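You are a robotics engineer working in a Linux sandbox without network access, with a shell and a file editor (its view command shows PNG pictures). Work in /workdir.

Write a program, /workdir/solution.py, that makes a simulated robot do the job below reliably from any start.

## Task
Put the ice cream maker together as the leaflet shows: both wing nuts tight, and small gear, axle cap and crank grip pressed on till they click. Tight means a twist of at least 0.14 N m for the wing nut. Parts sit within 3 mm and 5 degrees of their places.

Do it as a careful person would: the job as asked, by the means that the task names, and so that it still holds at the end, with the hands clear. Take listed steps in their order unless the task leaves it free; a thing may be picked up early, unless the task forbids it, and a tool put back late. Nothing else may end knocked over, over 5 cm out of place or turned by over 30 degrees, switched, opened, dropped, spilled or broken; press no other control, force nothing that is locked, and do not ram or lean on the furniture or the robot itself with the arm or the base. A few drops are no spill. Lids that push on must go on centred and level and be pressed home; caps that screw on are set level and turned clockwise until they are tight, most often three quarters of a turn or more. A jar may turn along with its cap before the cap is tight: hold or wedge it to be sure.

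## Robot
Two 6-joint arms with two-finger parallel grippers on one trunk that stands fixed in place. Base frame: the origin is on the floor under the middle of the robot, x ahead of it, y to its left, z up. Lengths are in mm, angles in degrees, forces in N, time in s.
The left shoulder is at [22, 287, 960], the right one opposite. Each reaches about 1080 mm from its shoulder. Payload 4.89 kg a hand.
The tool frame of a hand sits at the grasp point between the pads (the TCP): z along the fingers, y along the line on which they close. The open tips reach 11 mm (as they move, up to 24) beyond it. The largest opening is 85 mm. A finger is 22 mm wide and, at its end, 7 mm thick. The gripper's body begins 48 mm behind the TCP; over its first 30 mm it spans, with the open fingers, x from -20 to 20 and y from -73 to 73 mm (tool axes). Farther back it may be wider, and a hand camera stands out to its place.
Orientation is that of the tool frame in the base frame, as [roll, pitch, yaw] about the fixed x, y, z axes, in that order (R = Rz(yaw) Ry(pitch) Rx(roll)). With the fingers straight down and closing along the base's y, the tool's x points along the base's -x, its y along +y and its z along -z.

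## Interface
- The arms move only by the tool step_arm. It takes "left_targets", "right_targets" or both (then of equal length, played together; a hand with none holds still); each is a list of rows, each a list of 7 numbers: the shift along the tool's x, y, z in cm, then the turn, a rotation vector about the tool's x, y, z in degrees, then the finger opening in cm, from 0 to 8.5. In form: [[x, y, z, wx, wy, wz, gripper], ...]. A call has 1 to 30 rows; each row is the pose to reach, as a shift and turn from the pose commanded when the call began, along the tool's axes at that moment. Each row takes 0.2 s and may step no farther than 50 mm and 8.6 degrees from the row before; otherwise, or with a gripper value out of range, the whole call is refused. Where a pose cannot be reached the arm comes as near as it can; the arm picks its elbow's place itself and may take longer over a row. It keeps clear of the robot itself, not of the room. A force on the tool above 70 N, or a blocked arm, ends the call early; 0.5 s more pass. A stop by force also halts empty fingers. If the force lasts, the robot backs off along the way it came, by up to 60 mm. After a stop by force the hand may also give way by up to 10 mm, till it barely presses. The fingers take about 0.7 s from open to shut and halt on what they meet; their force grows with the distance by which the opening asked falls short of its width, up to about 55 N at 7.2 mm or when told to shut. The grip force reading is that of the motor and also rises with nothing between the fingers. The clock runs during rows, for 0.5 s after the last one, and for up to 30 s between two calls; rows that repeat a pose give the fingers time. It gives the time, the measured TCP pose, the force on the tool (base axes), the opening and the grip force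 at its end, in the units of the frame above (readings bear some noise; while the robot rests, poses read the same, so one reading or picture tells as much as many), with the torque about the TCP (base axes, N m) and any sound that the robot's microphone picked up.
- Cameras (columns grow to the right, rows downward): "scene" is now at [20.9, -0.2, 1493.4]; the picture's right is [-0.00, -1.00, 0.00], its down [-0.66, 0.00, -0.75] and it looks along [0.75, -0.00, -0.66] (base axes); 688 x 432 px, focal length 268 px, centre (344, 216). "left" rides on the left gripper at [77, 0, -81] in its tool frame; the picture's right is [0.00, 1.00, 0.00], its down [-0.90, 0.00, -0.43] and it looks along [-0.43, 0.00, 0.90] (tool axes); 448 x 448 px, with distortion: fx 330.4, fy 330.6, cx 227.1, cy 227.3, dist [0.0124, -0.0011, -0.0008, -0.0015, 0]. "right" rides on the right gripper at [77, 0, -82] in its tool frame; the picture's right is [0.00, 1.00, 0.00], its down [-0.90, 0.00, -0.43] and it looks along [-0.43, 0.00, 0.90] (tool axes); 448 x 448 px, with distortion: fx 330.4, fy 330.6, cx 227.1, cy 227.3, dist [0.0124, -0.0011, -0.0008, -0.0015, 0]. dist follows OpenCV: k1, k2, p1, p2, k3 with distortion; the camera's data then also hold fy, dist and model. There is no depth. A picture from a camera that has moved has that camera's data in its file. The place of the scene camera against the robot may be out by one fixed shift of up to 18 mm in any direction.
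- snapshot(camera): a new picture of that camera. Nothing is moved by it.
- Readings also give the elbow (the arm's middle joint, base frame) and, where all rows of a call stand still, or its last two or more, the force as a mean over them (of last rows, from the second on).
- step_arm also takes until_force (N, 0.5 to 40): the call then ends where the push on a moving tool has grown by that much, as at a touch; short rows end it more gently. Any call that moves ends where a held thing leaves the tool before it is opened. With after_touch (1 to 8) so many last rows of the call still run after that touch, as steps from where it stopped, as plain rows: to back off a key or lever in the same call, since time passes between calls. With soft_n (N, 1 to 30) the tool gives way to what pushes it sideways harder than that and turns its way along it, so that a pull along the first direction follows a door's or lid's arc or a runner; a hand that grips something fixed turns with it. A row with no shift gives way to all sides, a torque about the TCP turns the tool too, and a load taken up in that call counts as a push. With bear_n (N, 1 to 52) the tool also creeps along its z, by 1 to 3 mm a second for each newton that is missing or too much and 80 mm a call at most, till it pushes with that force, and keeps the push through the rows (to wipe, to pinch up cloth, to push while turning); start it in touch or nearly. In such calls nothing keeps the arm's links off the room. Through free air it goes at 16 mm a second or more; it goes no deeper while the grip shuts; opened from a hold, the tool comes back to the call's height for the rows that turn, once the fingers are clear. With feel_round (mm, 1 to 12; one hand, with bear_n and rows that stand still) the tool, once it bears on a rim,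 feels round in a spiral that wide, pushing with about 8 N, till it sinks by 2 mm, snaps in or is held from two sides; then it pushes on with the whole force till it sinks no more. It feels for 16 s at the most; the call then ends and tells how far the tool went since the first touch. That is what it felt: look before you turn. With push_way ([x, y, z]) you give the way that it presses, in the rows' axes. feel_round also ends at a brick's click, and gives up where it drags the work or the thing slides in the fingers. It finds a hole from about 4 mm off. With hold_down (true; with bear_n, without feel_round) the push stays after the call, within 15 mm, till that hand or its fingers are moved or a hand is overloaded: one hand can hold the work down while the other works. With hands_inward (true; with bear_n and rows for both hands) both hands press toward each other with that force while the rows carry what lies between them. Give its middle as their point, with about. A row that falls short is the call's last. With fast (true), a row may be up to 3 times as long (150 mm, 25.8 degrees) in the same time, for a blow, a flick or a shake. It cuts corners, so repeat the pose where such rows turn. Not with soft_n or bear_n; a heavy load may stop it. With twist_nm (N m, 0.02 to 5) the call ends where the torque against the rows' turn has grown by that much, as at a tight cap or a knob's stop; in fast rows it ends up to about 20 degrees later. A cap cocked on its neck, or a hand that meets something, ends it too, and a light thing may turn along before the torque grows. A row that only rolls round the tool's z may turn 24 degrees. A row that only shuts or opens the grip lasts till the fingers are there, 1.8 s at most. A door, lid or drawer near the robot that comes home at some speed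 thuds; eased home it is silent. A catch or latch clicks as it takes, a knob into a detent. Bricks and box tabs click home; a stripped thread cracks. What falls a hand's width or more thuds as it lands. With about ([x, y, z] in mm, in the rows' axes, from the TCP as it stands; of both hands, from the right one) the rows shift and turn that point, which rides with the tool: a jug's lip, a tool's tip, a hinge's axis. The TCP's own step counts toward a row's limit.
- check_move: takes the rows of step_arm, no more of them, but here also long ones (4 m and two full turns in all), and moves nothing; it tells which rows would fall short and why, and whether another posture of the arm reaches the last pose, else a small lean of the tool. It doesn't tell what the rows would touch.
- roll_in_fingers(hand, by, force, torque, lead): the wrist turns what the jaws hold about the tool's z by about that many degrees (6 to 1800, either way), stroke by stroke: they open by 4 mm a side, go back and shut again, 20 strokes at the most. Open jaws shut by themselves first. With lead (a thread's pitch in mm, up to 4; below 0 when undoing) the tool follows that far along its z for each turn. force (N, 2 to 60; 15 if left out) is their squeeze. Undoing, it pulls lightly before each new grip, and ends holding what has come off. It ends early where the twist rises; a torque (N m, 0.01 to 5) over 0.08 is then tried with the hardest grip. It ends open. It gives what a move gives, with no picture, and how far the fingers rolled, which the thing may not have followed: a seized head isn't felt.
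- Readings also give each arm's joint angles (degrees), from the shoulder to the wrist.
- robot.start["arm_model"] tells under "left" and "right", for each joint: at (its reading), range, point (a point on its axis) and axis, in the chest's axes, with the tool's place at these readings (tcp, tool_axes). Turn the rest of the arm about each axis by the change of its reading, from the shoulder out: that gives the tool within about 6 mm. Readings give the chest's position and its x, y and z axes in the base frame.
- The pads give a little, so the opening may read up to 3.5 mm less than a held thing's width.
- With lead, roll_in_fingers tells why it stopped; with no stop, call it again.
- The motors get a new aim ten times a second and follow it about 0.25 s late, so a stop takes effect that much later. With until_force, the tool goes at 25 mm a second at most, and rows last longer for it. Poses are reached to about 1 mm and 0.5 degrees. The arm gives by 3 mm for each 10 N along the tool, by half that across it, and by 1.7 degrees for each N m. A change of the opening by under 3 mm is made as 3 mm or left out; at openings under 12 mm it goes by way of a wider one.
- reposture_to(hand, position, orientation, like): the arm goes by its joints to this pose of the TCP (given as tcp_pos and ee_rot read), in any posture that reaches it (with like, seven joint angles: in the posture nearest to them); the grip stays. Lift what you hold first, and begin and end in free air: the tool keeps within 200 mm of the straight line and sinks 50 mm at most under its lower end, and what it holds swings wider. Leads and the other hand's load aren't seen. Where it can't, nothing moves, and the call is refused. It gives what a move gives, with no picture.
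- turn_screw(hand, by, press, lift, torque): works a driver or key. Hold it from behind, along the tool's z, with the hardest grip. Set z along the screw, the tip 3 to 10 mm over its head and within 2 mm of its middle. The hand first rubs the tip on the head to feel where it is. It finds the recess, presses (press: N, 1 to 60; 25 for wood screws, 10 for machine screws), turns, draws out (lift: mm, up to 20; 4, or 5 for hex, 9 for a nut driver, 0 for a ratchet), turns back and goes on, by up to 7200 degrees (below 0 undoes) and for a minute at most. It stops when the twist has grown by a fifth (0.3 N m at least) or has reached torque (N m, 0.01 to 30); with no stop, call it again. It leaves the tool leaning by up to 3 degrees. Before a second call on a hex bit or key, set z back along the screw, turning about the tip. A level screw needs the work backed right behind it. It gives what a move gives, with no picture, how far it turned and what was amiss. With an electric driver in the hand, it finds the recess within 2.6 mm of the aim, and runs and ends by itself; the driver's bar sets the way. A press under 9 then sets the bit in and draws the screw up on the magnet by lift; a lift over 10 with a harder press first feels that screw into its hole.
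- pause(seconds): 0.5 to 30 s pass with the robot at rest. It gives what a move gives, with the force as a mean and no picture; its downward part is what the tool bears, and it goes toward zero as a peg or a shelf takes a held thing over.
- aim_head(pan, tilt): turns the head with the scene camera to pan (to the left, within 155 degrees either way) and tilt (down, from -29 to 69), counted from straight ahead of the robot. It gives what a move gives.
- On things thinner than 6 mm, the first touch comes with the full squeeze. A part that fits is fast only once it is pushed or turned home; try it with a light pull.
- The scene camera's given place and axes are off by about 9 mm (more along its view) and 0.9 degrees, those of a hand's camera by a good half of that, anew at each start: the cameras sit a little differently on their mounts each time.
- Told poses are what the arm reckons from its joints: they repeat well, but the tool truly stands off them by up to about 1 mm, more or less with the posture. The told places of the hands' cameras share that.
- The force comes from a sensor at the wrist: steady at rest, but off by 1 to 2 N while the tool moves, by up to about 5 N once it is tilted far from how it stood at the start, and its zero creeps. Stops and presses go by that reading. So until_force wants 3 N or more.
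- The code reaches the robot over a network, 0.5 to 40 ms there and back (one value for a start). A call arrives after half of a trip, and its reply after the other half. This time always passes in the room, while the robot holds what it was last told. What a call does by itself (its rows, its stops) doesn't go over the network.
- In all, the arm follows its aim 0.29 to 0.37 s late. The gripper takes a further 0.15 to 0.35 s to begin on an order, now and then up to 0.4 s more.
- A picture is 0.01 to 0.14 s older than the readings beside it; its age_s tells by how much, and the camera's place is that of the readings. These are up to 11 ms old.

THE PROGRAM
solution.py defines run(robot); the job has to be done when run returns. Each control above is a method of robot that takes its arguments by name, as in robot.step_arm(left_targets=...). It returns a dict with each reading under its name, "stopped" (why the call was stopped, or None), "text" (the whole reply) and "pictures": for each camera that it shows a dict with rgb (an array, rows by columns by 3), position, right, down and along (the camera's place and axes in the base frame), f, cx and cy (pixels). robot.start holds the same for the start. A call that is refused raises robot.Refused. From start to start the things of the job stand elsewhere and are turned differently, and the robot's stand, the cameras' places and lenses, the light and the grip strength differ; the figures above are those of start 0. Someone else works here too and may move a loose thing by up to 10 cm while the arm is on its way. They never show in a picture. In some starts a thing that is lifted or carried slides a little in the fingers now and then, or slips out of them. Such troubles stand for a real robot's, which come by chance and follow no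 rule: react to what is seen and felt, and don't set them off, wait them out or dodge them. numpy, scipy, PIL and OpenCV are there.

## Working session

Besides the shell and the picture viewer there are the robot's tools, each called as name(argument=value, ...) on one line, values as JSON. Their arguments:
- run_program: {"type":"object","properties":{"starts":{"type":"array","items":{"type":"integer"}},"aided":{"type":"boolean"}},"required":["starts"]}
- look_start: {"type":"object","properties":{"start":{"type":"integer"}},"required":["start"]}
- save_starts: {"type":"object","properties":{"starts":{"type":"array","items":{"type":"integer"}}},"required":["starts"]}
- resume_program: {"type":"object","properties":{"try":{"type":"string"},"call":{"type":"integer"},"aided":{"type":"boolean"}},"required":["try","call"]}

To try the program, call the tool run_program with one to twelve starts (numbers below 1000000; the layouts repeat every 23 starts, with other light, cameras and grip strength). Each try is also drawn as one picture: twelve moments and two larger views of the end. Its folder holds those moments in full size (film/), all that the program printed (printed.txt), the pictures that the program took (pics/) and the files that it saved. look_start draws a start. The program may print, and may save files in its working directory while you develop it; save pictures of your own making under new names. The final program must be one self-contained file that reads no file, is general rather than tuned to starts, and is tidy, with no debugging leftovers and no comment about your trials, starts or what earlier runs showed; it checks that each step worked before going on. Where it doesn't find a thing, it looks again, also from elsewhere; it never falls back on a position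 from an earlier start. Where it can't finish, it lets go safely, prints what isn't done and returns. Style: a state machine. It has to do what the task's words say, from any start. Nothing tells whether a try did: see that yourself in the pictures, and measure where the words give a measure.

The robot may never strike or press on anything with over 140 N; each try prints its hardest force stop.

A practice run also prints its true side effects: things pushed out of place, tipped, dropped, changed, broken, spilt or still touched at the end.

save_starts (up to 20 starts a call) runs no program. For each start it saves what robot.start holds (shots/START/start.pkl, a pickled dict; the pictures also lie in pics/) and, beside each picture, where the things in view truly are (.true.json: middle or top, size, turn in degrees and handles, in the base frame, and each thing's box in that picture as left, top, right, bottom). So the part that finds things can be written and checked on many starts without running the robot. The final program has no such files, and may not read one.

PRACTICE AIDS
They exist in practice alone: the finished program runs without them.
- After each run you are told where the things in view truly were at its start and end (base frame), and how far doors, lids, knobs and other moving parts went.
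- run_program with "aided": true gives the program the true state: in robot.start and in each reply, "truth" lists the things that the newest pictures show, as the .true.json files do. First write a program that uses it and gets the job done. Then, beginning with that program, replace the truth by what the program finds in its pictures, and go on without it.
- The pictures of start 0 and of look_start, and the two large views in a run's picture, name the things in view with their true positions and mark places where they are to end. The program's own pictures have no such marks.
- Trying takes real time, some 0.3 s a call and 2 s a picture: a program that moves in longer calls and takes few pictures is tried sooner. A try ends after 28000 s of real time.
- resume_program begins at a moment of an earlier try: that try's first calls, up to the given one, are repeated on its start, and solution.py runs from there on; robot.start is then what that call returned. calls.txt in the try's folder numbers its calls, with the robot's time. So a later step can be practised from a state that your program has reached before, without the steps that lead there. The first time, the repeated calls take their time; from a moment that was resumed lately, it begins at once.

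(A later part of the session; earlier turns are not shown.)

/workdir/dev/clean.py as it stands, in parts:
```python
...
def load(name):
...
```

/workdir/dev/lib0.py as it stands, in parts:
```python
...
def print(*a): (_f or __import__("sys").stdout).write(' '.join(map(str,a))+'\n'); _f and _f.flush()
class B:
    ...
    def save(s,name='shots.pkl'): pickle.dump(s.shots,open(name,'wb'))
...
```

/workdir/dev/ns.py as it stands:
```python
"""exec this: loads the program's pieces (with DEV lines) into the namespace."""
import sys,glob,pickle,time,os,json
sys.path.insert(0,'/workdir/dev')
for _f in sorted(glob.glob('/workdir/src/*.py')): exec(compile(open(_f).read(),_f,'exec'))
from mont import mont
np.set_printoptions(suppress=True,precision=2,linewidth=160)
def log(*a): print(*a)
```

run_program(starts=[286,287,288,289,290,291,292,293,294,295,296,297])

```text
start 286: the program ran to its end; ended at 1403 s after 600 calls; force stops 0; side effects: none; picture: runs/044_start286/film.png
truly, at the start (base frame, mm): cream can middle [932.0, 305.0, 798.0], turned -83.0 degrees; dasher middle [725.0, 270.0, 820.0], turned -90.0 degrees; can cover middle [852.0, 484.0, 770.0], turned -10.0 degrees; gear bridge middle [887.0, -142.0, 786.0], turned -25.0 degrees; flanged bush middle [867.0, 394.0, 767.0], turned -61.0 degrees; wheel spacer middle [756.0, 476.0, 763.0], turned -176.0 degrees; crank wheel middle [694.0, -38.0, 774.0], turned -105.0 degrees; wing nut middle [950.0, 393.0, 757.0], turned -17.0 degrees; wing nut middle [651.0, 443.0, 766.0], turned 83.0 degrees; small gear middle [840.0, -271.0, 764.0], turned -18.0 degrees; axle cap middle [666.0, -124.0, 767.0], turned -35.0 degrees; crank grip middle [709.0, -221.0, 770.0], turned -94.0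 degrees; ice cream maker work board middle [790.0, 100.0, 774.0], turned -90.0 degrees; ice cream maker tub middle [840.0, 100.0, 824.0], turned -90.0 degrees
truly, at the end (base frame, mm): cream can middle [839.0, 102.0, 810.0], turned -82.0 degrees; dasher middle [839.0, 103.0, 835.0], turned 89.0 degrees; can cover middle [839.0, 103.0, 854.0], turned -7.0 degrees; gear bridge middle [860.0, 102.0, 886.0], turned -90.0 degrees; flanged bush middle [839.0, 102.0, 876.0], turned -47.0 degrees; crank wheel middle [895.0, 102.0, 900.0], turned -91.0 degrees; wing nut middle [839.0, 29.0, 885.0], turned -32.0 degrees; wing nut middle [839.0, 176.0, 885.0], turned -97.0 degrees; small gear middle [839.0, 103.0, 890.0], turned -162.0 degrees; axle cap middle [896.0, 102.0, 904.0], turned -163.0 degrees; crank grip middle [926.0, 101.0, 913.0], turned -109.0 degrees
truly, parts that move: kitchen scale tare button slides from 0 (shut) to 2 (open) mm: -0 at the start, -0 to -0 on the way, -0 at the end
The left wing nut has borne 0.27 N m.
Setback (right wing nut): the part is not in the hand
Setback (right wing nut): the part is not in the hand
Setback (right wing nut): something is missing
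The right wing nut has borne 0.28 N m.
Setback (flanged bush): the part is not in the hand
The ice cream maker is put together.

start 287: the program ran to its end; ended at 1254 s after 573 calls; force stops 0; side effects: none; picture: runs/044_start287/film.png
truly, at the start (base frame, mm): cream can middle [920.0, 220.0, 798.0], turned -90.0 degrees; dasher middle [775.0, 220.0, 820.0], turned -90.0 degrees; can cover middle [912.0, 444.0, 770.0], turned -161.0 degrees; gear bridge middle [911.0, -180.0, 786.0], turned -90.0 degrees; flanged bush middle [924.0, 335.0, 767.0], turned -174.0 degrees; wheel spacer middle [819.0, 374.0, 763.0], turned -173.0 degrees; crank wheel middle [785.0, -120.0, 774.0], turned 78.0 degrees; wing nut middle [745.0, 450.0, 766.0], turned -4.0 degrees; small gear middle [821.0, -265.0, 764.0], turned -123.0 degrees; axle cap middle [721.0, -272.0, 767.0], turned -90.0 degrees; crank grip middle [768.0, -294.0, 770.0], turned 148.0 degrees
truly, at the end (base frame, mm): cream can middle [889.0, 49.0, 810.0], turned -72.0 degrees; dasher middle [890.0, 49.0, 835.0], turned 95.0 degrees; can cover middle [890.0, 49.0, 854.0], turned 117.0 degrees; gear bridge middle [911.0, 48.0, 886.0], turned -91.0 degrees; flanged bush middle [890.0, 49.0, 876.0], turned 172.0 degrees; crank wheel middle [946.0, 48.0, 900.0], turned -92.0 degrees; wing nut middle [889.0, -24.0, 885.0], turned 21.0 degrees; wing nut middle [891.0, 123.0, 885.0], turned 44.0 degrees; small gear middle [890.0, 49.0, 890.0], turned 163.0 degrees; axle cap middle [947.0, 48.0, 904.0], turned -21.0 degrees; crank grip middle [977.0, 47.0, 913.0], turned 157.0 degrees
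truly, parts that move: salad spinner crank turns from 0 (shut) to 360 (open) degrees: 0 at the start, 0 to 0 on the way, 0 at the end
Setback (can cover): the part is caught
The left wing nut has borne 0.26 N m.
The right wing nut has borne 0.26 N m.
Setback (crank wheel): the part has slipped out of the hand
The ice cream maker is put together.

start 288: the program ran to its end; ended at 1147 s after 509 calls; force stops 0; side effects: none; picture: runs/044_start288/film.png
truly, at the start (base frame, mm): cream can middle [920.0, 170.0, 798.0], turned -90.0 degrees; dasher middle [775.0, 170.0, 820.0], turned -90.0 degrees; can cover middle [920.0, 290.0, 770.0], turned -90.0 degrees; gear bridge middle [916.0, -319.0, 783.0], turned -116.0 degrees; flanged bush middle [894.0, 395.0, 767.0], turned -12.0 degrees; wheel spacer middle [823.0, 394.0, 763.0], turned 37.0 degrees; crank wheel middle [730.0, -130.0, 774.0], turned -133.0 degrees; wing nut middle [1009.0, 225.0, 757.0], turned 1.0 degrees; wing nut middle [723.0, 260.0, 766.0], turned 165.0 degrees; small gear middle [811.0, -303.0, 764.0], turned 149.0 degrees; axle cap middle [711.0, -231.0, 767.0], turned -133.0 degrees; crank grip middle [760.0, -355.0, 777.0], turned -90.0 degrees; ice cream maker work board middle [840.0, 0.0, 774.0], turned -90.0 degrees; ice cream maker tub middle [890.0, 0.0, 824.0], turned -90.0 degrees
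truly, at the end (base frame, mm): cream can middle [889.0, 1.0, 810.0], turned -73.0 degrees; dasher middle [890.0, 2.0, 835.0], turned 89.0 degrees; can cover middle [890.0, 2.0, 854.0], turned -52.0 degrees; gear bridge middle [911.0, 2.0, 886.0], turned -90.0 degrees; flanged bush middle [890.0, 2.0, 876.0], turned 41.0 degrees; crank wheel middle [946.0, 1.0, 900.0], turned -90.0 degrees; wing nut middle [889.0, -72.0, 885.0], turned 137.0 degrees; wing nut middle [890.0, 75.0, 885.0], turned -123.0 degrees; small gear middle [890.0, 2.0, 890.0], turned 53.0 degrees; crank grip middle [977.0, 1.0, 913.0], turned 132.0 degrees
truly, parts that move: kitchen scale tare button slides from 0 (shut) to 2 (open) mm: -0 at the start, -0 to -0 on the way, -0 at the end
The left wing nut has borne 0.26 N m.
The right wing nut has borne 0.26 N m.
The ice cream maker is put together.

start 289: the program ran to its end; ended at 1312 s after 616 calls; force stops 0; side effects: none; picture: runs/044_start289/film.png
truly, at the start (base frame, mm): cream can middle [938.0, 321.0, 798.0], turned 114.0 degrees; dasher middle [725.0, 270.0, 820.0], turned -90.0 degrees; can cover middle [865.0, 501.0, 770.0], turned 92.0 degrees; gear bridge middle [824.0, -231.0, 783.0], turned 88.0 degrees; flanged bush middle [739.0, 403.0, 767.0], turned -73.0 degrees; wheel spacer middle [788.0, 532.0, 754.0], turned 66.0 degrees; crank wheel middle [691.0, -83.0, 774.0], turned 141.0 degrees; wing nut middle [688.0, 308.0, 766.0], turned -164.0 degrees; wing nut middle [655.0, 424.0, 766.0], turned 140.0 degrees; small gear middle [944.0, -167.0, 763.0], turned -5.0 degrees; axle cap middle [680.0, -185.0, 767.0], turned -90.0 degrees; crank grip middle [689.0, 23.0, 770.0],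 turned 35.0 degrees; ice cream maker work board middle [790.0, 100.0, 774.0], turned -90.0 degrees; ice cream maker tub middle [840.0, 100.0, 824.0], turned -90.0 degrees
truly, at the end (base frame, mm): cream can middle [842.0, 101.0, 810.0], turned 113.0 degrees; dasher middle [842.0, 101.0, 835.0], turned 90.0 degrees; can cover middle [842.0, 102.0, 854.0], turned 49.0 degrees; gear bridge middle [863.0, 101.0, 886.0], turned -90.0 degrees; flanged bush middle [842.0, 102.0, 876.0], turned -79.0 degrees; wheel spacer middle [899.0, 102.0, 880.0], turned 22.0 degrees; crank wheel middle [898.0, 101.0, 900.0], turned -91.0 degrees; wing nut middle [842.0, 174.0, 885.0], turned 57.0 degrees; wing nut middle [842.0, 27.0, 885.0], turned -29.0 degrees; small gear middle [842.0, 101.0, 890.0], turned 19.0 degrees; axle cap middle [899.0, 102.0, 904.0], turned -94.0 degrees; crank grip middle [929.0, 101.0, 913.0], turned 123.0 degrees
truly, parts that move: kitchen scale tare button slides from 0 (shut) to 2 (open) mm: -0 at the start, -0 to -0 on the way, -0 at the end
Setback (dasher): the part finds no way in
Setback (dasher): the move was cut short
Setback (can cover): the part is caught
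The left wing nut has borne 0.30 N m.
The right wing nut has borne 0.25 N m.
Setback (flanged bush): the part is caught
The ice cream maker is put together.

start 290: the program ran to its end; ended at 1033 s after 497 calls; force stops 0; side effects: none; picture: runs/044_start290/film.png
truly, at the start (base frame, mm): cream can middle [870.0, 270.0, 798.0], turned -90.0 degrees; dasher middle [725.0, 270.0, 820.0], turned -90.0 degrees; can cover middle [846.0, 401.0, 770.0], turned 92.0 degrees; gear bridge middle [896.0, -142.0, 786.0], turned -76.0 degrees; flanged bush middle [835.0, 478.0, 767.0], turned 86.0 degrees; wheel spacer middle [759.0, 417.0, 763.0], turned 139.0 degrees; crank wheel middle [688.0, -155.0, 774.0], turned 114.0 degrees; wing nut middle [729.0, 344.0, 766.0], turned 71.0 degrees; wing nut middle [628.0, 328.0, 760.0], turned 144.0 degrees; small gear middle [778.0, -266.0, 764.0], turned -33.0 degrees; axle cap middle [736.0, 155.0, 767.0], turned -20.0 degrees; crank grip middle [710.0, -255.0, 777.0], turned -90.0 degrees; ice cream maker work board middle [790.0, 100.0, 774.0], turned -90.0 degrees; ice cream maker tub middle [840.0, 100.0, 824.0], turned -90.0 degrees
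truly, at the end (base frame, mm): cream can middle [840.0, 98.0, 810.0], turned -70.0 degrees; dasher middle [840.0, 99.0, 835.0], turned 92.0 degrees; can cover middle [840.0, 99.0, 854.0], turned 100.0 degrees; gear bridge middle [861.0, 99.0, 886.0], turned -89.0 degrees; flanged bush middle [840.0, 99.0, 876.0], turned 77.0 degrees; crank wheel middle [896.0, 99.0, 900.0], turned -89.0 degrees; wing nut middle [838.0, 172.0, 885.0], turned -76.0 degrees; wing nut middle [841.0, 25.0, 885.0], turned 169.0 degrees; small gear middle [840.0, 99.0, 890.0], turned -124.0 degrees; axle cap middle [896.0, 99.0, 904.0], turned -21.0 degrees; crank grip middle [927.0, 100.0, 913.0], turned -62.0 degrees
truly, parts that move: kitchen scale tare button slides from 0 (shut) to 2 (open) mm: -0 at the start, -0 to -0 on the way, -0 at the end
The left wing nut has borne 0.27 N m.
The right wing nut has borne 0.29 N m.
The ice cream maker is put together.

start 291: the program ran to its end; ended at 2144 s after 919 calls; force stops 0; side effects: none; picture: runs/044_start291/film.png
truly, at the start (base frame, mm): cream can middle [950.0, 277.0, 798.0], turned 11.0 degrees; dasher middle [775.0, 270.0, 820.0], turned -90.0 degrees; can cover middle [945.0, 408.0, 770.0], turned 154.0 degrees; gear bridge middle [940.0, -155.0, 786.0], turned 107.0 degrees; flanged bush middle [847.0, 393.0, 767.0], turned -76.0 degrees; wheel spacer middle [773.0, 440.0, 763.0], turned 25.0 degrees; crank wheel middle [765.0, -80.0, 774.0], turned -90.0 degrees; wing nut middle [836.0, 220.0, 766.0], turned -39.0 degrees; wing nut middle [701.0, 424.0, 766.0], turned -114.0 degrees; small gear middle [883.0, -265.0, 764.0], turned 84.0 degrees; axle cap middle [716.0, -160.0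, 767.0], turned 81.0 degrees; crank grip middle [773.0, -184.0, 770.0], turned -43.0 degrees; ice cream maker tub middle [890.0, 100.0, 824.0], turned -90.0 degrees; ice cream maker work board middle [840.0, 100.0, 774.0], turned -90.0 degrees
truly, at the end (base frame, mm): cream can middle [889.0, 95.0, 810.0], turned 7.0 degrees; can cover middle [889.0, 96.0, 854.0], turned 159.0 degrees; gear bridge middle [910.0, 96.0, 886.0], turned -90.0 degrees; crank wheel middle [946.0, 96.0, 900.0], turned -89.0 degrees; small gear middle [889.0, 96.0, 890.0], turned 18.0 degrees
truly, parts that move: kitchen scale tare button slides from 0 (shut) to 2 (open) mm: -0 at the start, -0 to -0 on the way, -0 at the end
Setback (dasher): the part finds no way in
Setback (dasher): the move was cut short
The left wing nut has borne 0.25 N m.
The right wing nut has borne 0.29 N m.
Setback (crank grip): the part has slipped out of the hand
Setback (crank grip): no grasp suits the part
Setback (crank grip): something is missing
Setback (crank grip): no grasp suits the part
Setback (crank grip): something is missing
Setback (crank grip): something is missing
Setback (crank grip): no grasp suits the part
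Setback (crank grip): something is missing
Setback (crank grip): something is missing
Setback (crank grip): something is missing
Setback (crank grip): the part is not where it was
Setback (crank grip): something is missing
Not done: crank grip.

start 292: the program ran to its end; ended at 1188 s after 547 calls; force stops 0; side effects: none; picture: runs/044_start292/film.png
truly, at the start (base frame, mm): cream can middle [926.0, 116.0, 798.0], turned 75.0 degrees; dasher middle [725.0, 120.0, 820.0], turned -90.0 degrees; can cover middle [898.0, 232.0, 770.0], turned 96.0 degrees; gear bridge middle [863.0, -388.0, 783.0], turned 129.0 degrees; flanged bush middle [792.0, 217.0, 767.0], turned -180.0 degrees; crank wheel middle [764.0, -200.0, 774.0], turned 163.0 degrees; wing nut middle [760.0, 89.0, 766.0], turned 76.0 degrees; wing nut middle [648.0, 341.0, 766.0], turned -179.0 degrees; small gear middle [784.0, -418.0, 764.0], turned -26.0 degrees; axle cap middle [680.0, -335.0, 767.0], turned -90.0 degrees; crank grip middle [727.0, -340.0, 770.0], turned -124.0 degrees
truly, at the end (base frame, mm): cream can middle [841.0, -49.0, 810.0], turned 60.0 degrees; dasher middle [841.0, -49.0, 835.0], turned 88.0 degrees; can cover middle [841.0, -48.0, 854.0], turned 137.0 degrees; gear bridge middle [863.0, -49.0, 886.0], turned -91.0 degrees; flanged bush middle [841.0, -48.0, 876.0], turned -76.0 degrees; wheel spacer middle [898.0, -49.0, 880.0], turned 118.0 degrees; crank wheel middle [898.0, -49.0, 900.0], turned -91.0 degrees; wing nut middle [840.0, -122.0, 885.0], turned -92.0 degrees; wing nut middle [841.0, 25.0, 885.0], turned 177.0 degrees; small gear middle [841.0, -48.0, 890.0], turned -19.0 degrees; crank grip middle [929.0,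 -50.0, 913.0], turned -65.0 degrees
truly, parts that move: salad spinner crank turns from 0 (shut) to 360 (open) degrees: 0 at the start, 0 to 0 on the way, 0 at the end; kitchen scale tare button slides from 0 (shut) to 2 (open) mm: -0 at the start, -0 to -0 on the way, -0 at the end
Setback (gear bridge): the part is out of place
The left wing nut has borne 0.26 N m.
The right wing nut has borne 0.27 N m.
The ice cream maker is put together.

start 293: the program ran to its end; ended at 1246 s after 474 calls; force stops 0; side effects: none; picture: runs/044_start293/film.png
truly, at the start (base frame, mm): cream can middle [833.0, 86.0, 798.0], turned 54.0 degrees; dasher middle [725.0, 70.0, 820.0], turned -90.0 degrees; can cover middle [842.0, 227.0, 770.0], turned -6.0 degrees; gear bridge middle [928.0, -392.0, 781.0], turned -108.0 degrees; flanged bush middle [747.0, 335.0, 758.0], turned -24.0 degrees; wheel spacer middle [801.0, 307.0, 763.0], turned -173.0 degrees; crank wheel middle [697.0, -211.0, 774.0], turned 178.0 degrees; wing nut middle [954.0, 203.0, 757.0], turned 61.0 degrees; wing nut middle [661.0, 220.0, 766.0], turned -95.0 degrees; small gear middle [781.0, -432.0, 764.0], turned 49.0 degrees; axle cap middle [670.0, -374.0, 767.0], turned -41.0 degrees; crank grip middle [680.0, -458.0, 770.0], turned 31.0 degrees
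truly, at the end (base frame, mm): cream can middle [840.0, -100.0, 810.0], turned 32.0 degrees; dasher middle [726.0, 142.0, 795.0], turned 89.0 degrees; can cover middle [842.0, 227.0, 770.0], turned -6.0 degrees; gear bridge middle [928.0, -392.0, 781.0], turned -108.0 degrees; flanged bush middle [747.0, 335.0, 758.0], turned -24.0 degrees; wheel spacer middle [801.0, 307.0, 763.0], turned -173.0 degrees; crank wheel middle [697.0, -211.0, 774.0], turned 178.0 degrees; wing nut middle [661.0, 222.0, 766.0], turned -95.0 degrees; small gear middle [781.0, -432.0, 764.0], turned 49.0 degrees; axle cap middle [670.0, -374.0, 767.0], turned -40.0 degrees; crank grip middle [683.0, -462.0, 770.0], turned -47.0 degrees
truly, parts that move: salad spinner crank turns from 0 (shut) to 360 (open) degrees: 0 at the start, 0 to 0 on the way, 0 at the end; kitchen scale tare button slides from 0 (shut) to 2 (open) mm: -0 at the start, -0 to -0 on the way, -0 at the end
Setback (dasher): the part finds no way in
Setback (dasher): the move was cut short
Setback (dasher): the part is not where it was
Setback (dasher): something is missing
Setback (dasher): something is missing
Setback (dasher): something is missing
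Setback (dasher): something is missing
Setback (dasher): something is missing
Setback (dasher): something is missing
Setback (dasher): something is missing
Setback (dasher): something is missing
Setback (dasher): something is missing
Not done: dasher, can cover, gear bridge, left wing nut, right wing nut, flanged bush, wheel spacer, small gear, crank wheel, axle cap, crank grip.

start 294: the program ran to its end; ended at 1075 s after 515 calls; force stops 0; side effects: none; picture: runs/044_start294/film.png
truly, at the start (base frame, mm): cream can middle [854.0, 265.0, 798.0], turned 12.0 degrees; dasher middle [725.0, 270.0, 820.0], turned -90.0 degrees; can cover middle [896.0, 487.0, 770.0], turned -48.0 degrees; gear bridge middle [890.0, -190.0, 783.0], turned -35.0 degrees; flanged bush middle [737.0, 502.0, 767.0], turned -64.0 degrees; wheel spacer middle [738.0, 416.0, 763.0], turned 159.0 degrees; crank wheel middle [681.0, 14.0, 774.0], turned 147.0 degrees; wing nut middle [678.0, 242.0, 766.0], turned -59.0 degrees; wing nut middle [642.0, 285.0, 768.0], turned -180.0 degrees; small gear middle [743.0, -277.0, 764.0], turned -148.0 degrees; axle cap middle [662.0, -94.0, 767.0], turned 45.0 degrees; crank grip middle [788.0, -43.0, 770.0], turned -43.0 degrees; ice cream maker work board middle [790.0, 100.0, 774.0], turned -90.0 degrees; ice cream maker tub middle [840.0, 100.0, 824.0], turned -90.0 degrees
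truly, at the end (base frame, mm): cream can middle [841.0, 97.0, 810.0], turned 48.0 degrees; dasher middle [841.0, 97.0, 835.0], turned 89.0 degrees; can cover middle [842.0, 97.0, 854.0], turned -52.0 degrees; gear bridge middle [863.0, 96.0, 886.0], turned -91.0 degrees; flanged bush middle [842.0, 97.0, 876.0], turned -68.0 degrees; crank wheel middle [898.0, 96.0, 900.0], turned -90.0 degrees; wing nut middle [843.0, 171.0, 885.0], turned -96.0 degrees; wing nut middle [841.0, 24.0, 885.0], turned 56.0 degrees; small gear middle [842.0, 97.0, 890.0], turned 89.0 degrees; axle cap middle [899.0, 96.0, 904.0], turned -94.0 degrees; crank grip middle [929.0, 96.0, 913.0], turned -92.0 degrees
truly, parts that move: salad spinner crank turns from 0 (shut) to 360 (open) degrees: 0 at the start, 0 to 0 on the way, 0 at the end; kitchen scale tare button slides from 0 (shut) to 2 (open) mm: -0 at the start, -0 to -0 on the way, -0 at the end
Setback (gear bridge): the part is out of place
The left wing nut has borne 0.29 N m.
The right wing nut has borne 0.28 N m.
The ice cream maker is put together.

start 295: the program ran to its end; ended at 1098 s after 504 calls; force stops 0; side effects: none; picture: runs/044_start295/film.png
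truly, at the start (base frame, mm): cream can middle [841.0, 171.0, 798.0], turned 7.0 degrees; dasher middle [725.0, 170.0, 820.0], turned -90.0 degrees; can cover middle [794.0, 397.0, 770.0], turned 106.0 degrees; gear bridge middle [867.0, -204.0, 786.0], turned -110.0 degrees; flanged bush middle [873.0, 274.0, 767.0], turned 81.0 degrees; wheel spacer middle [713.0, 395.0, 763.0], turned -3.0 degrees; crank wheel middle [682.0, -222.0, 774.0], turned -40.0 degrees; wing nut middle [688.0, 303.0, 766.0], turned -8.0 degrees; wing nut middle [658.0, 399.0, 766.0], turned -132.0 degrees; small gear middle [812.0, -346.0, 764.0], turned -169.0 degrees; axle cap middle [668.0, -317.0, 767.0], turned -145.0 degrees; crank grip middle [726.0, -110.0, 770.0], turned -90.0 degrees; ice cream maker work board middle [790.0, 0.0, 774.0], turned -90.0 degrees; ice cream maker tub middle [840.0, 0.0, 824.0], turned -90.0 degrees
truly, at the end (base frame, mm): cream can middle [839.0, 1.0, 810.0], turned 34.0 degrees; dasher middle [840.0, 1.0, 835.0], turned 89.0 degrees; can cover middle [840.0, 1.0, 854.0], turned -158.0 degrees; gear bridge middle [861.0, 2.0, 886.0], turned -89.0 degrees; flanged bush middle [840.0, 2.0, 876.0], turned 156.0 degrees; crank wheel middle [896.0, 2.0, 900.0], turned -89.0 degrees; wing nut middle [840.0, -73.0, 885.0], turned 30.0 degrees; wing nut middle [839.0, 74.0, 885.0], turned 55.0 degrees; small gear middle [840.0, 1.0, 890.0], turned 90.0 degrees; axle cap middle [897.0, 2.0, 904.0], turned 60.0 degrees; crank grip middle [927.0, 3.0, 913.0], turned -109.0 degrees
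truly, parts that move: kitchen scale tare button slides from 0 (shut) to 2 (open) mm: -0 at the start, -0 to -0 on the way, -0 at the end
Setback (can cover): the part is not in the hand
The left wing nut has borne 0.30 N m.
The right wing nut has borne 0.25 N m.
The ice cream maker is put together.

start 296: the program ran to its end; ended at 688 s after 296 calls; force stops 4, the hardest at 274 N; side effects: ic nut1 on the floor; pressed on the robot itself with the arm or base; pressed on bakers table with the arm or base; picture: runs/044_start296/film.png
truly, at the start (base frame, mm): cream can middle [923.0, 104.0, 798.0], turned 169.0 degrees; dasher middle [725.0, 120.0, 820.0], turned -90.0 degrees; can cover middle [869.0, 349.0, 770.0], turned -81.0 degrees; gear bridge middle [859.0, -270.0, 783.0], turned 93.0 degrees; flanged bush middle [744.0, 216.0, 767.0], turned 51.0 degrees; wheel spacer middle [739.0, 329.0, 763.0], turned -22.0 degrees; crank wheel middle [687.0, -225.0, 774.0], turned 106.0 degrees; wing nut middle [856.0, 194.0, 766.0], turned 84.0 degrees; wing nut middle [671.0, 282.0, 766.0], turned -56.0 degrees; small gear middle [831.0, -412.0, 764.0], turned 36.0 degrees; axle cap middle [680.0, -335.0, 767.0], turned -90.0 degrees; crank grip middle [685.0, -393.0, 770.0], turned 93.0 degrees; ice cream maker work board middle [790.0, -50.0, 774.0], turned -90.0 degrees; ice cream maker tub middle [840.0, -50.0, 824.0], turned -90.0 degrees
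truly, at the end (base frame, mm): cream can middle [1016.0, 122.0, 810.0], turned 157.0 degrees; can cover middle [1017.0, 122.0, 854.0], turned 162.0 degrees; gear bridge middle [1038.0, 121.0, 886.0], turned -93.0 degrees; flanged bush middle [975.0, 442.0, 767.0], turned -86.0 degrees; wheel spacer middle [995.0, 545.0, 763.0], turned -29.0 degrees; crank wheel middle [876.0, -10.0, 774.0], turned 100.0 degrees; wing nut middle [232.0, 209.0, 7.0], turned 0.0 degrees; small gear middle [1000.0, -204.0, 764.0], turned 30.0 degrees; axle cap middle [844.0, -120.0, 767.0], turned -100.0 degrees; crank grip middle [732.0, -286.0, 761.0], turned 51.0 degrees
Setback (can cover): the part has slipped out of the hand
Setback (gear bridge): the part has slipped out of the hand
The left wing nut has borne 0.30 N m.
Setback (right wing nut): the move was cut short
Setback (right wing nut): the move was cut short
Setback (right wing nut): the move was cut short
Setback (right wing nut): the move was cut short
Setback (right wing nut): the move was cut short
Setback (right wing nut): the move was cut short
Setback (right wing nut): the move was cut short
Setback (right wing nut): the move was cut short
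Setback (right wing nut): the move was cut short
Setback (right wing nut): the move was cut short
Setback (right wing nut): the move was cut short
Setback (right wing nut): the move was cut short
Setback (right wing nut): the move was cut short
Setback (right wing nut): the move was cut short
Setback (right wing nut): the move was cut short
Setback (right wing nut): the move was cut short
Not done: right wing nut, flanged bush, wheel spacer, small gear, crank wheel, axle cap, crank grip.

start 297: the program ran to its end; ended at 1447 s after 686 calls; force stops 0; side effects: none; picture: runs/044_start297/film.png
truly, at the start (base frame, mm): cream can middle [886.0, 168.0, 798.0], turned 109.0 degrees; dasher middle [775.0, 170.0, 820.0], turned -90.0 degrees; can cover middle [890.0, 307.0, 770.0], turned 75.0 degrees; gear bridge middle [944.0, -264.0, 785.0], turned 112.0 degrees; flanged bush middle [785.0, 307.0, 767.0], turned -54.0 degrees; wheel spacer middle [828.0, 419.0, 763.0], turned -46.0 degrees; crank wheel middle [780.0, -153.0, 774.0], turned -5.0 degrees; wing nut middle [759.0, 236.0, 766.0], turned 28.0 degrees; wing nut middle [696.0, 316.0, 766.0], turned -179.0 degrees; small gear middle [854.0, -364.0, 764.0], turned -158.0 degrees; axle cap middle [719.0, -230.0, 767.0], turned -108.0 degrees; crank grip middle [916.0, -115.0, 770.0], turned -13.0 degrees; ice cream maker work board middle [840.0, 0.0, 774.0], turned -90.0 degrees; ice cream maker tub middle [890.0, 0.0, 824.0], turned -90.0 degrees
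truly, at the end (base frame, mm): cream can middle [893.0, 0.0, 810.0], turned 125.0 degrees; dasher middle [893.0, 0.0, 835.0], turned 88.0 degrees; can cover middle [893.0, 0.0, 854.0], turned 158.0 degrees; gear bridge middle [914.0, -1.0, 886.0], turned -90.0 degrees; flanged bush middle [893.0, 0.0, 876.0], turned 66.0 degrees; wheel spacer middle [949.0, -1.0, 880.0], turned 3.0 degrees; crank wheel middle [949.0, -1.0, 900.0], turned -90.0 degrees; wing nut middle [893.0, 74.0, 885.0], turned -90.0 degrees; wing nut middle [892.0, -73.0, 885.0], turned 77.0 degrees; small gear middle [893.0, -1.0, 890.0], turned 162.0 degrees; axle cap middle [949.0, -1.0, 904.0], turned 164.0 degrees; crank grip middle [980.0, -1.0, 913.0], turned -135.0 degrees
Setback (can cover): the part finds no way in
Setback (can cover): the part finds no way in
The left wing nut has borne 0.27 N m.
The right wing nut has borne 0.31 N m.
Setback (crank wheel): the part has slipped out of the hand
Setback (axle cap): the part is not in the hand
Setback (axle cap): the part has slipped out of the hand
The ice cream maker is put together.
```

```bash
cd /workdir; ls runs/044_start296 runs/044_start296/film; tail -75 runs/044_start296/calls.txt | tr '\n' ';' | cut -c1-3000; ls runs/044_start296/pics | tail -12; cat dev/clean.py
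```

```text
runs/044_start296:
calls.txt
film
film.png
pics
printed.txt
solution.py

runs/044_start296/film:
00_0s.png
01_25s.png
02_79s.png
03_104s.png
04_131s.png
05_168s.png
06_213s.png
07_268s.png
08_360s.png
09_456s.png
10_563s.png
11_688s.png
222 497.1 s step_arm;223 499.9 s step_arm;224 503.5 s step_arm;225 506.5 s step_arm;226 509.7 s step_arm;227 512.5 s step_arm;228 515.3 s step_arm;229 518.3 s step_arm;230 521.8 s step_arm;231 524.9 s step_arm;232 528.1 s step_arm;233 531.1 s step_arm;234 533.9 s step_arm;235 536.7 s step_arm;236 543.5 s step_arm;237 547.4 s step_arm;238 553.0 s step_arm;239 555.8 s step_arm;240 559.8 s step_arm;241 560.8 s step_arm;242 561.8 s step_arm;243 562.8 s step_arm;244 563.9 s step_arm;245 565.3 s step_arm;246 566.7 s step_arm;247 568.1 s step_arm;248 569.7 s step_arm;249 573.9 s step_arm;250 575.6 s step_arm;251 575.6 s snapshot;252 578.5 s step_arm;253 578.5 s snapshot;254 581.3 s step_arm;255 581.3 s snapshot;256 584.6 s step_arm;257 584.6 s snapshot;258 587.9 s step_arm;259 588.0 s snapshot;260 600.5 s step_arm;261 605.1 s step_arm;262 605.1 s snapshot;263 608.6 s step_arm;264 609.6 s step_arm;265 611.2 s step_arm;266 612.6 s step_arm;267 614.5 s step_arm;268 618.9 s step_arm;269 621.7 s step_arm;270 622.5 s step_arm;271 624.0 s step_arm;272 625.0 s step_arm;273 625.8 s step_arm;274 626.8 s step_arm;275 629.5 s step_arm;276 633.5 s step_arm;277 635.3 s step_arm;278 638.0 s step_arm;279 640.0 s step_arm;280 644.9 s step_arm;281 647.0 s step_arm;282 652.9 s step_arm;283 653.7 s step_arm;284 655.7 s step_arm;285 656.5 s step_arm;286 657.5 s step_arm;287 658.3 s step_arm;288 660.4 s step_arm;289 668.2 s step_arm;290 670.1 s step_arm;291 676.2 s step_arm;292 679.5 s step_arm;293 681.1 s step_arm;294 683.4 s step_arm;295 686.6 s step_arm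;296 687.7 s step_arm;
291_left.json
291_left.png
293_left.json
293_left.png
295_left.json
295_left.png
297_left.json
297_left.png
299_left.json
299_left.png
303_left.json
303_left.png
"""exec: views from a clean run's pictures. load(RUN) -> (scene, {number: view})"""
exec(open('/workdir/dev/ns.py').read())
def load(name):
    run=sorted(glob.glob('/workdir/runs/%s*'%name))[-1]; st=pickle.load(open('/workdir/shots/0/start.pkl','rb'))
    class R: start=st
    L=Link(R); arms={h:Arm(L,h) for h in('left','right')}; V={}
    for f in sorted(glob.glob(run+'/pics/*.png')):
        n,h=os.path.basename(f)[:-4].split('_')
        if int(n)==0 or h=='scene': continue
        pic=dict(json.load(open(f[:-4]+'.json')),rgb=cv2.imread(f)[...,::-1],hand=h); tool=told_pose(pic)@inverse(arms[h].mount)
        V[int(n)]=View(pic,told_pose(pic),tool,[(fingers(85),tool)])
    for h in arms:
        own=[V[n] for n in sorted(V) if V[n].picture['hand']==h]; c=calibrate(own[:7])
        for v in own: v.pose=v.pose@c
    pic=dict(json.load(open(run+'/pics/000_scene.json')),rgb=cv2.imread(run+'/pics/000_scene.png')[...,::-1])
    scene=Scene(frame(spot_board(View(pic,told_pose(pic)))[0])); first14=[V[n] for n in sorted(V)[:14]]
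    scene.refit_board(first14); scene.search(first14,scene.board[:3,3],(300,480),FOUND)
    return scene,V
def note(*a): pass
```

View /workdir/runs/044_start296/film.png

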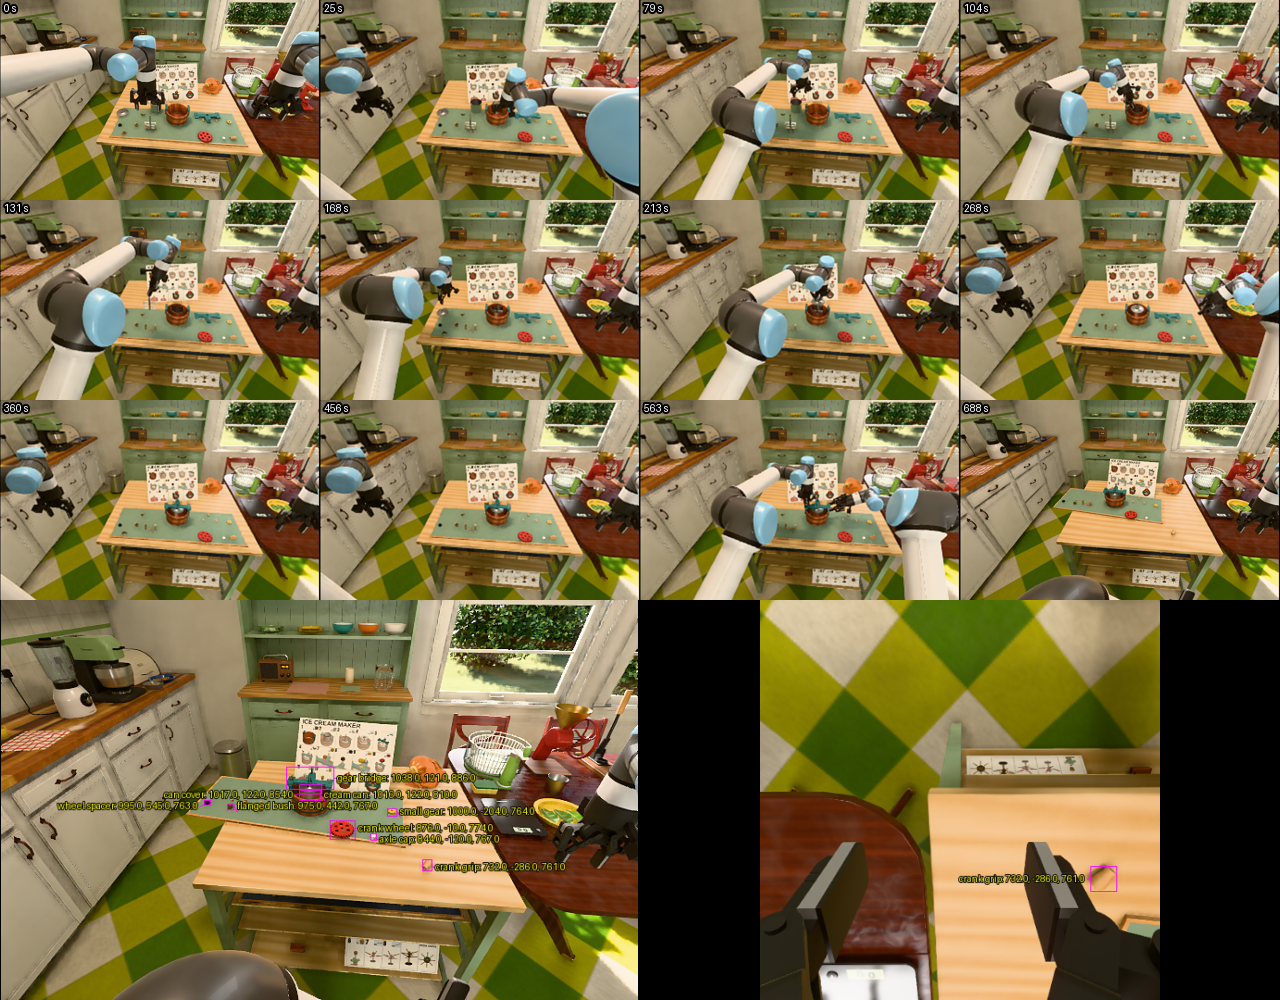

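```bash
cd /workdir && python3 - <<'E'
from PIL import Image
import json
W=Image.new('RGB',(448*4,448))
for i,k in enumerate((295,297,299,303)):
    W.paste(Image.open('runs/044_start296/pics/%d_left.png'%k).rotate(180),(448*i,0)); j=json.load(open('runs/044_start296/pics/%d_left.json'%k)); print(k,j['position'],j['along'],j['right'])
W.save('/tmp/p.png')
E
cat > dev/x1.py <<'E'
def run(robot):
    s = robot.start
    open('log.txt', 'w').write(s['text'])
E
cp dev/x1.py solution.py
```

```text
295 [776.5, 116.7, 928.5] [0.4003, 0.3895, -0.8294] [-0.699, 0.7151, -0.0015]
297 [765.5, 258.2, 929.3] [0.4516, -0.3294, -0.8292] [0.5861, 0.8102, -0.0025]
299 [902.0, 293.1, 928.5] [-0.2411, -0.5076, -0.8272] [0.902, -0.4318, 0.0019]
303 [936.9, 187.4, 931.5] [-0.4126, -0.0405, -0.91] [-0.5105, -0.817, 0.2678]
```

View /tmp/p.png

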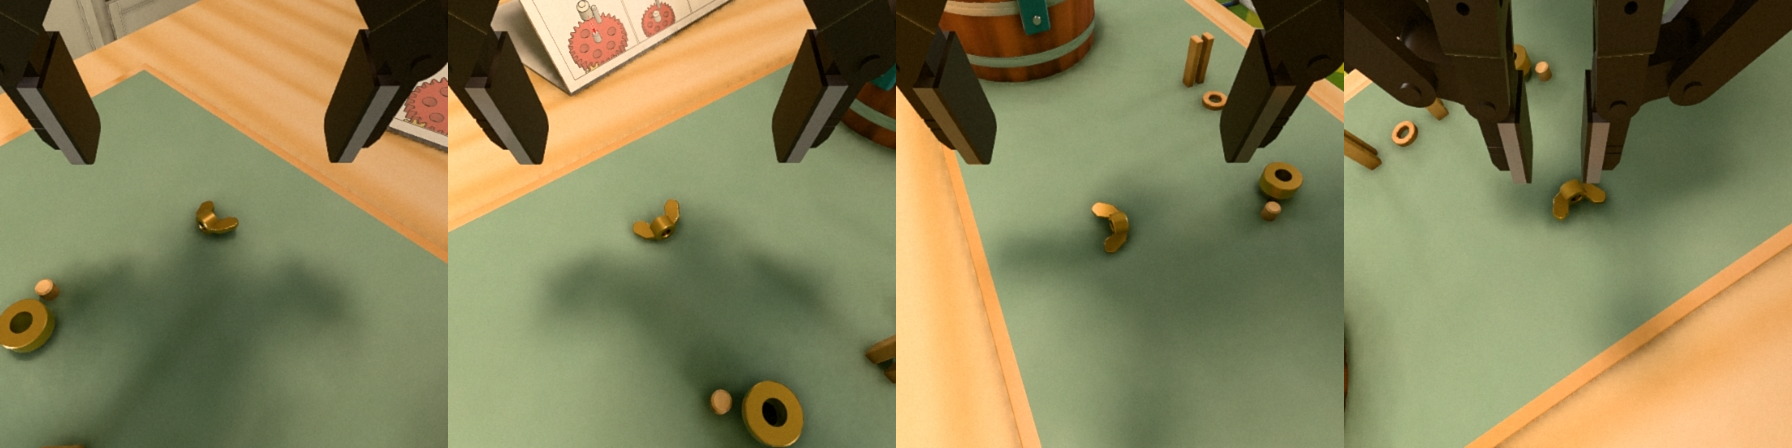

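resume_program(try="044_start296", call=267)

```text
start 296: the program ran to its end; ended at 614 s after 0 calls; force stops 0; side effects: ic nut1 is still touched; picture: runs/045_start296/film.png
truly, at the start (base frame, mm): cream can middle [923.0, 104.0, 798.0], turned 169.0 degrees; dasher middle [725.0, 120.0, 820.0], turned -90.0 degrees; can cover middle [869.0, 349.0, 770.0], turned -81.0 degrees; gear bridge middle [859.0, -270.0, 783.0], turned 93.0 degrees; flanged bush middle [744.0, 216.0, 767.0], turned 51.0 degrees; wheel spacer middle [739.0, 329.0, 763.0], turned -22.0 degrees; crank wheel middle [687.0, -225.0, 774.0], turned 106.0 degrees; wing nut middle [856.0, 194.0, 766.0], turned 84.0 degrees; wing nut middle [671.0, 282.0, 766.0], turned -56.0 degrees; small gear middle [831.0, -412.0, 764.0], turned 36.0 degrees; axle cap middle [680.0, -335.0, 767.0], turned -90.0 degrees; crank grip middle [685.0, -393.0, 770.0], turned 93.0 degrees; ice cream maker work board middle [790.0, -50.0, 774.0], turned -90.0 degrees; ice cream maker tub middle [840.0, -50.0, 824.0], turned -90.0 degrees
truly, at the end (base frame, mm): cream can middle [840.0, -49.0, 810.0], turned 159.0 degrees; dasher middle [841.0, -49.0, 835.0], turned 86.0 degrees; can cover middle [841.0, -48.0, 854.0], turned 166.0 degrees; gear bridge middle [862.0, -49.0, 886.0], turned -90.0 degrees; flanged bush middle [744.0, 216.0, 767.0], turned 51.0 degrees; wheel spacer middle [739.0, 329.0, 763.0], turned -22.0 degrees; crank wheel middle [687.0, -225.0, 774.0], turned 106.0 degrees; wing nut middle [856.0, 196.0, 900.0], turned 82.0 degrees; wing nut middle [841.0, 25.0, 885.0], turned -6.0 degrees; small gear middle [831.0, -412.0, 764.0], turned 36.0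 degrees; axle cap middle [680.0, -335.0, 767.0], turned -90.0 degrees; crank grip middle [690.0, -393.0, 770.0], turned 15.0 degrees; ice cream maker tub middle [840.0, -49.0, 824.0], turned -90.0 degrees; ice cream maker work board middle [790.0, -50.0, 774.0], turned -90.0 degrees; ice cream maker leaflet middle [1156.0, -9.0, 883.0], turned -78.0 degrees
```

```bash
cd /workdir && cat runs/045_start296/log.txt; python3 - <<'E'
import pickle
s=pickle.load(open('/workdir/shots/0/start.pkl','rb'))
m=s['arm_model']
for h in m:
    if isinstance(m[h],dict): print(h,m[h]['at'],m[h]['range'])
E
```

```text
time: 614.5
left_tcp_pos: [865.2, 185.9, 922.9]
left_ee_rot: [164.4, -5.9, -30.9]
left_wrist_force: [-1.6, -0.3, -0.1]
left_ft_torque: [0.0, -0.22, 0.06]
left_width: 9.2
left_gripper_force: 50.5
left_joint angles: [2.2, 52.4, 0.0, 46.5, 96.4, 73.5, 150.2]
left_elbow: [395.9, 400.1, 1219.0]
right_tcp_pos: [520.6, -499.5, 1031.5]
right_ee_rot: [179.9, -0.4, 180.0]
right_wrist_force: [0.0, -0.4, 0.3]
right_ft_torque: [0.06, -0.01, 0.01]
right_width: 64.8
right_gripper_force: 0.0
right_joint angles: [-26.4, -3.6, 0.0, 109.9, 105.9, 90.1, -26.4]
right_elbow: [38.9, -402.0, 1384.0]
left joints allow a turn about the tool's z of: [320.0, -20.0]
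chest position: [0.1, -0.0, 960.1]
chest axes: [[1.0, 0.0, 0.0], [0.0, 1.0, 0.0], [0.0, 0.0, 1.0]]
head pan, tilt: [5.3, 35.9]left [15.97, 6.63, 0.0, 87.56, 94.25, 89.97, 15.98] [[-170.0, 170.0], [-95.0, 112.0], [0.0, 0.0], [2.0, 164.0], [-66.0, 273.0], [-170.0, 170.0], [-175.0, 175.0]]
right [-13.56, -13.1, 0.0, 113.1, 100.14, 90.17, -13.54] [[-170.0, 170.0], [-95.0, 112.0], [0.0, 0.0], [2.0, 164.0], [-66.0, 273.0], [-170.0, 170.0], [-175.0, 175.0]]
```

resume_program(try="044_start296", call=268)

```text
start 296: the program ran to its end; ended at 619 s after 0 calls; force stops 0; side effects: ic nut1 is still touched; picture: runs/046_start296/film.png
truly, at the start (base frame, mm): cream can middle [923.0, 104.0, 798.0], turned 169.0 degrees; dasher middle [725.0, 120.0, 820.0], turned -90.0 degrees; can cover middle [869.0, 349.0, 770.0], turned -81.0 degrees; gear bridge middle [859.0, -270.0, 783.0], turned 93.0 degrees; flanged bush middle [744.0, 216.0, 767.0], turned 51.0 degrees; wheel spacer middle [739.0, 329.0, 763.0], turned -22.0 degrees; crank wheel middle [687.0, -225.0, 774.0], turned 106.0 degrees; wing nut middle [856.0, 194.0, 766.0], turned 84.0 degrees; wing nut middle [671.0, 282.0, 766.0], turned -56.0 degrees; small gear middle [831.0, -412.0, 764.0], turned 36.0 degrees; axle cap middle [680.0, -335.0, 767.0], turned -90.0 degrees; crank grip middle [685.0, -393.0, 770.0], turned 93.0 degrees; ice cream maker work board middle [790.0, -50.0, 774.0], turned -90.0 degrees; ice cream maker tub middle [840.0, -50.0, 824.0], turned -90.0 degrees
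truly, at the end (base frame, mm): cream can middle [840.0, -49.0, 810.0], turned 159.0 degrees; can cover middle [841.0, -48.0, 854.0], turned 166.0 degrees; gear bridge middle [862.0, -49.0, 886.0], turned -90.0 degrees; crank wheel middle [687.0, -225.0, 774.0], turned 106.0 degrees; wing nut middle [585.0, 162.0, 858.0], turned -41.0 degrees; small gear middle [831.0, -412.0, 764.0], turned 36.0 degrees; axle cap middle [680.0, -335.0, 767.0], turned -90.0 degrees; crank grip middle [690.0, -393.0, 770.0], turned 15.0 degrees; ice cream maker work board middle [790.0, -50.0, 774.0], turned -90.0 degrees; ice cream maker tub middle [840.0, -49.0, 824.0], turned -90.0 degrees
```

```bash
cd /workdir && cat runs/046_start296/log.txt | grep -v "^right\|^chest\|^head"
```

```text
time: 618.9
left_tcp_pos: [589.3, 141.7, 876.3]
left_ee_rot: [103.2, -22.7, -140.2]
left_wrist_force: [-1.4, -1.4, 0.1]
left_ft_torque: [0.16, 0.01, -0.33]
left_width: 9.2
left_gripper_force: 50.5
left_joint angles: [23.3, 72.8, 0.0, 26.0, 22.0, 111.2, 62.0]
left_elbow: [429.9, 253.1, 1085.0]
left joints allow a turn about the tool's z of: [230.0, -110.0]
```

resume_program(try="044_start296", call=269)

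```text
start 296: the program ran to its end; ended at 622 s after 0 calls; force stops 0; side effects: none; picture: runs/047_start296/film.png
truly, at the start (base frame, mm): cream can middle [923.0, 104.0, 798.0], turned 169.0 degrees; dasher middle [725.0, 120.0, 820.0], turned -90.0 degrees; can cover middle [869.0, 349.0, 770.0], turned -81.0 degrees; gear bridge middle [859.0, -270.0, 783.0], turned 93.0 degrees; flanged bush middle [744.0, 216.0, 767.0], turned 51.0 degrees; wheel spacer middle [739.0, 329.0, 763.0], turned -22.0 degrees; crank wheel middle [687.0, -225.0, 774.0], turned 106.0 degrees; wing nut middle [856.0, 194.0, 766.0], turned 84.0 degrees; wing nut middle [671.0, 282.0, 766.0], turned -56.0 degrees; small gear middle [831.0, -412.0, 764.0], turned 36.0 degrees; axle cap middle [680.0, -335.0, 767.0], turned -90.0 degrees; crank grip middle [685.0, -393.0, 770.0], turned 93.0 degrees; ice cream maker work board middle [790.0, -50.0, 774.0], turned -90.0 degrees; ice cream maker tub middle [840.0, -50.0, 824.0], turned -90.0 degrees
truly, at the end (base frame, mm): cream can middle [840.0, -49.0, 810.0], turned 159.0 degrees; gear bridge middle [862.0, -49.0, 886.0], turned -90.0 degrees; wheel spacer middle [739.0, 329.0, 763.0], turned -22.0 degrees; crank wheel middle [687.0, -225.0, 774.0], turned 106.0 degrees; wing nut middle [862.0, 180.0, 766.0], turned 105.0 degrees; small gear middle [831.0, -412.0, 764.0], turned 36.0 degrees; axle cap middle [680.0, -335.0, 767.0], turned -90.0 degrees; crank grip middle [690.0, -393.0, 770.0], turned 15.0 degrees; ice cream maker work board middle [790.0, -50.0, 774.0], turned -90.0 degrees; ice cream maker tub middle [840.0, -49.0, 824.0], turned -90.0 degrees
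```

```bash
cd /workdir && cat runs/047_start296/log.txt | grep -v "^right\|^chest\|^head"
```

```text
time: 621.8
left_tcp_pos: [570.8, 108.2, 925.1]
left_ee_rot: [14.0, -72.2, -89.8]
left_wrist_force: [-2.8, -2.5, -1.2]
left_ft_torque: [0.18, 0.19, -0.46]
left_width: 0.0
left_gripper_force: 40.6
left_joint angles: [33.3, 83.4, 0.0, 16.0, -13.3, 129.5, 19.3]
left_elbow: [408.9, 182.1, 1009.0]
left hand out of reach, approached as far as the arm can: row 11 (row 11: the arm would meet the robot's body; short by 7.0 mm and 7.0 degrees)
left joints allow a turn about the tool's z of: [10.0, 0.0]
```

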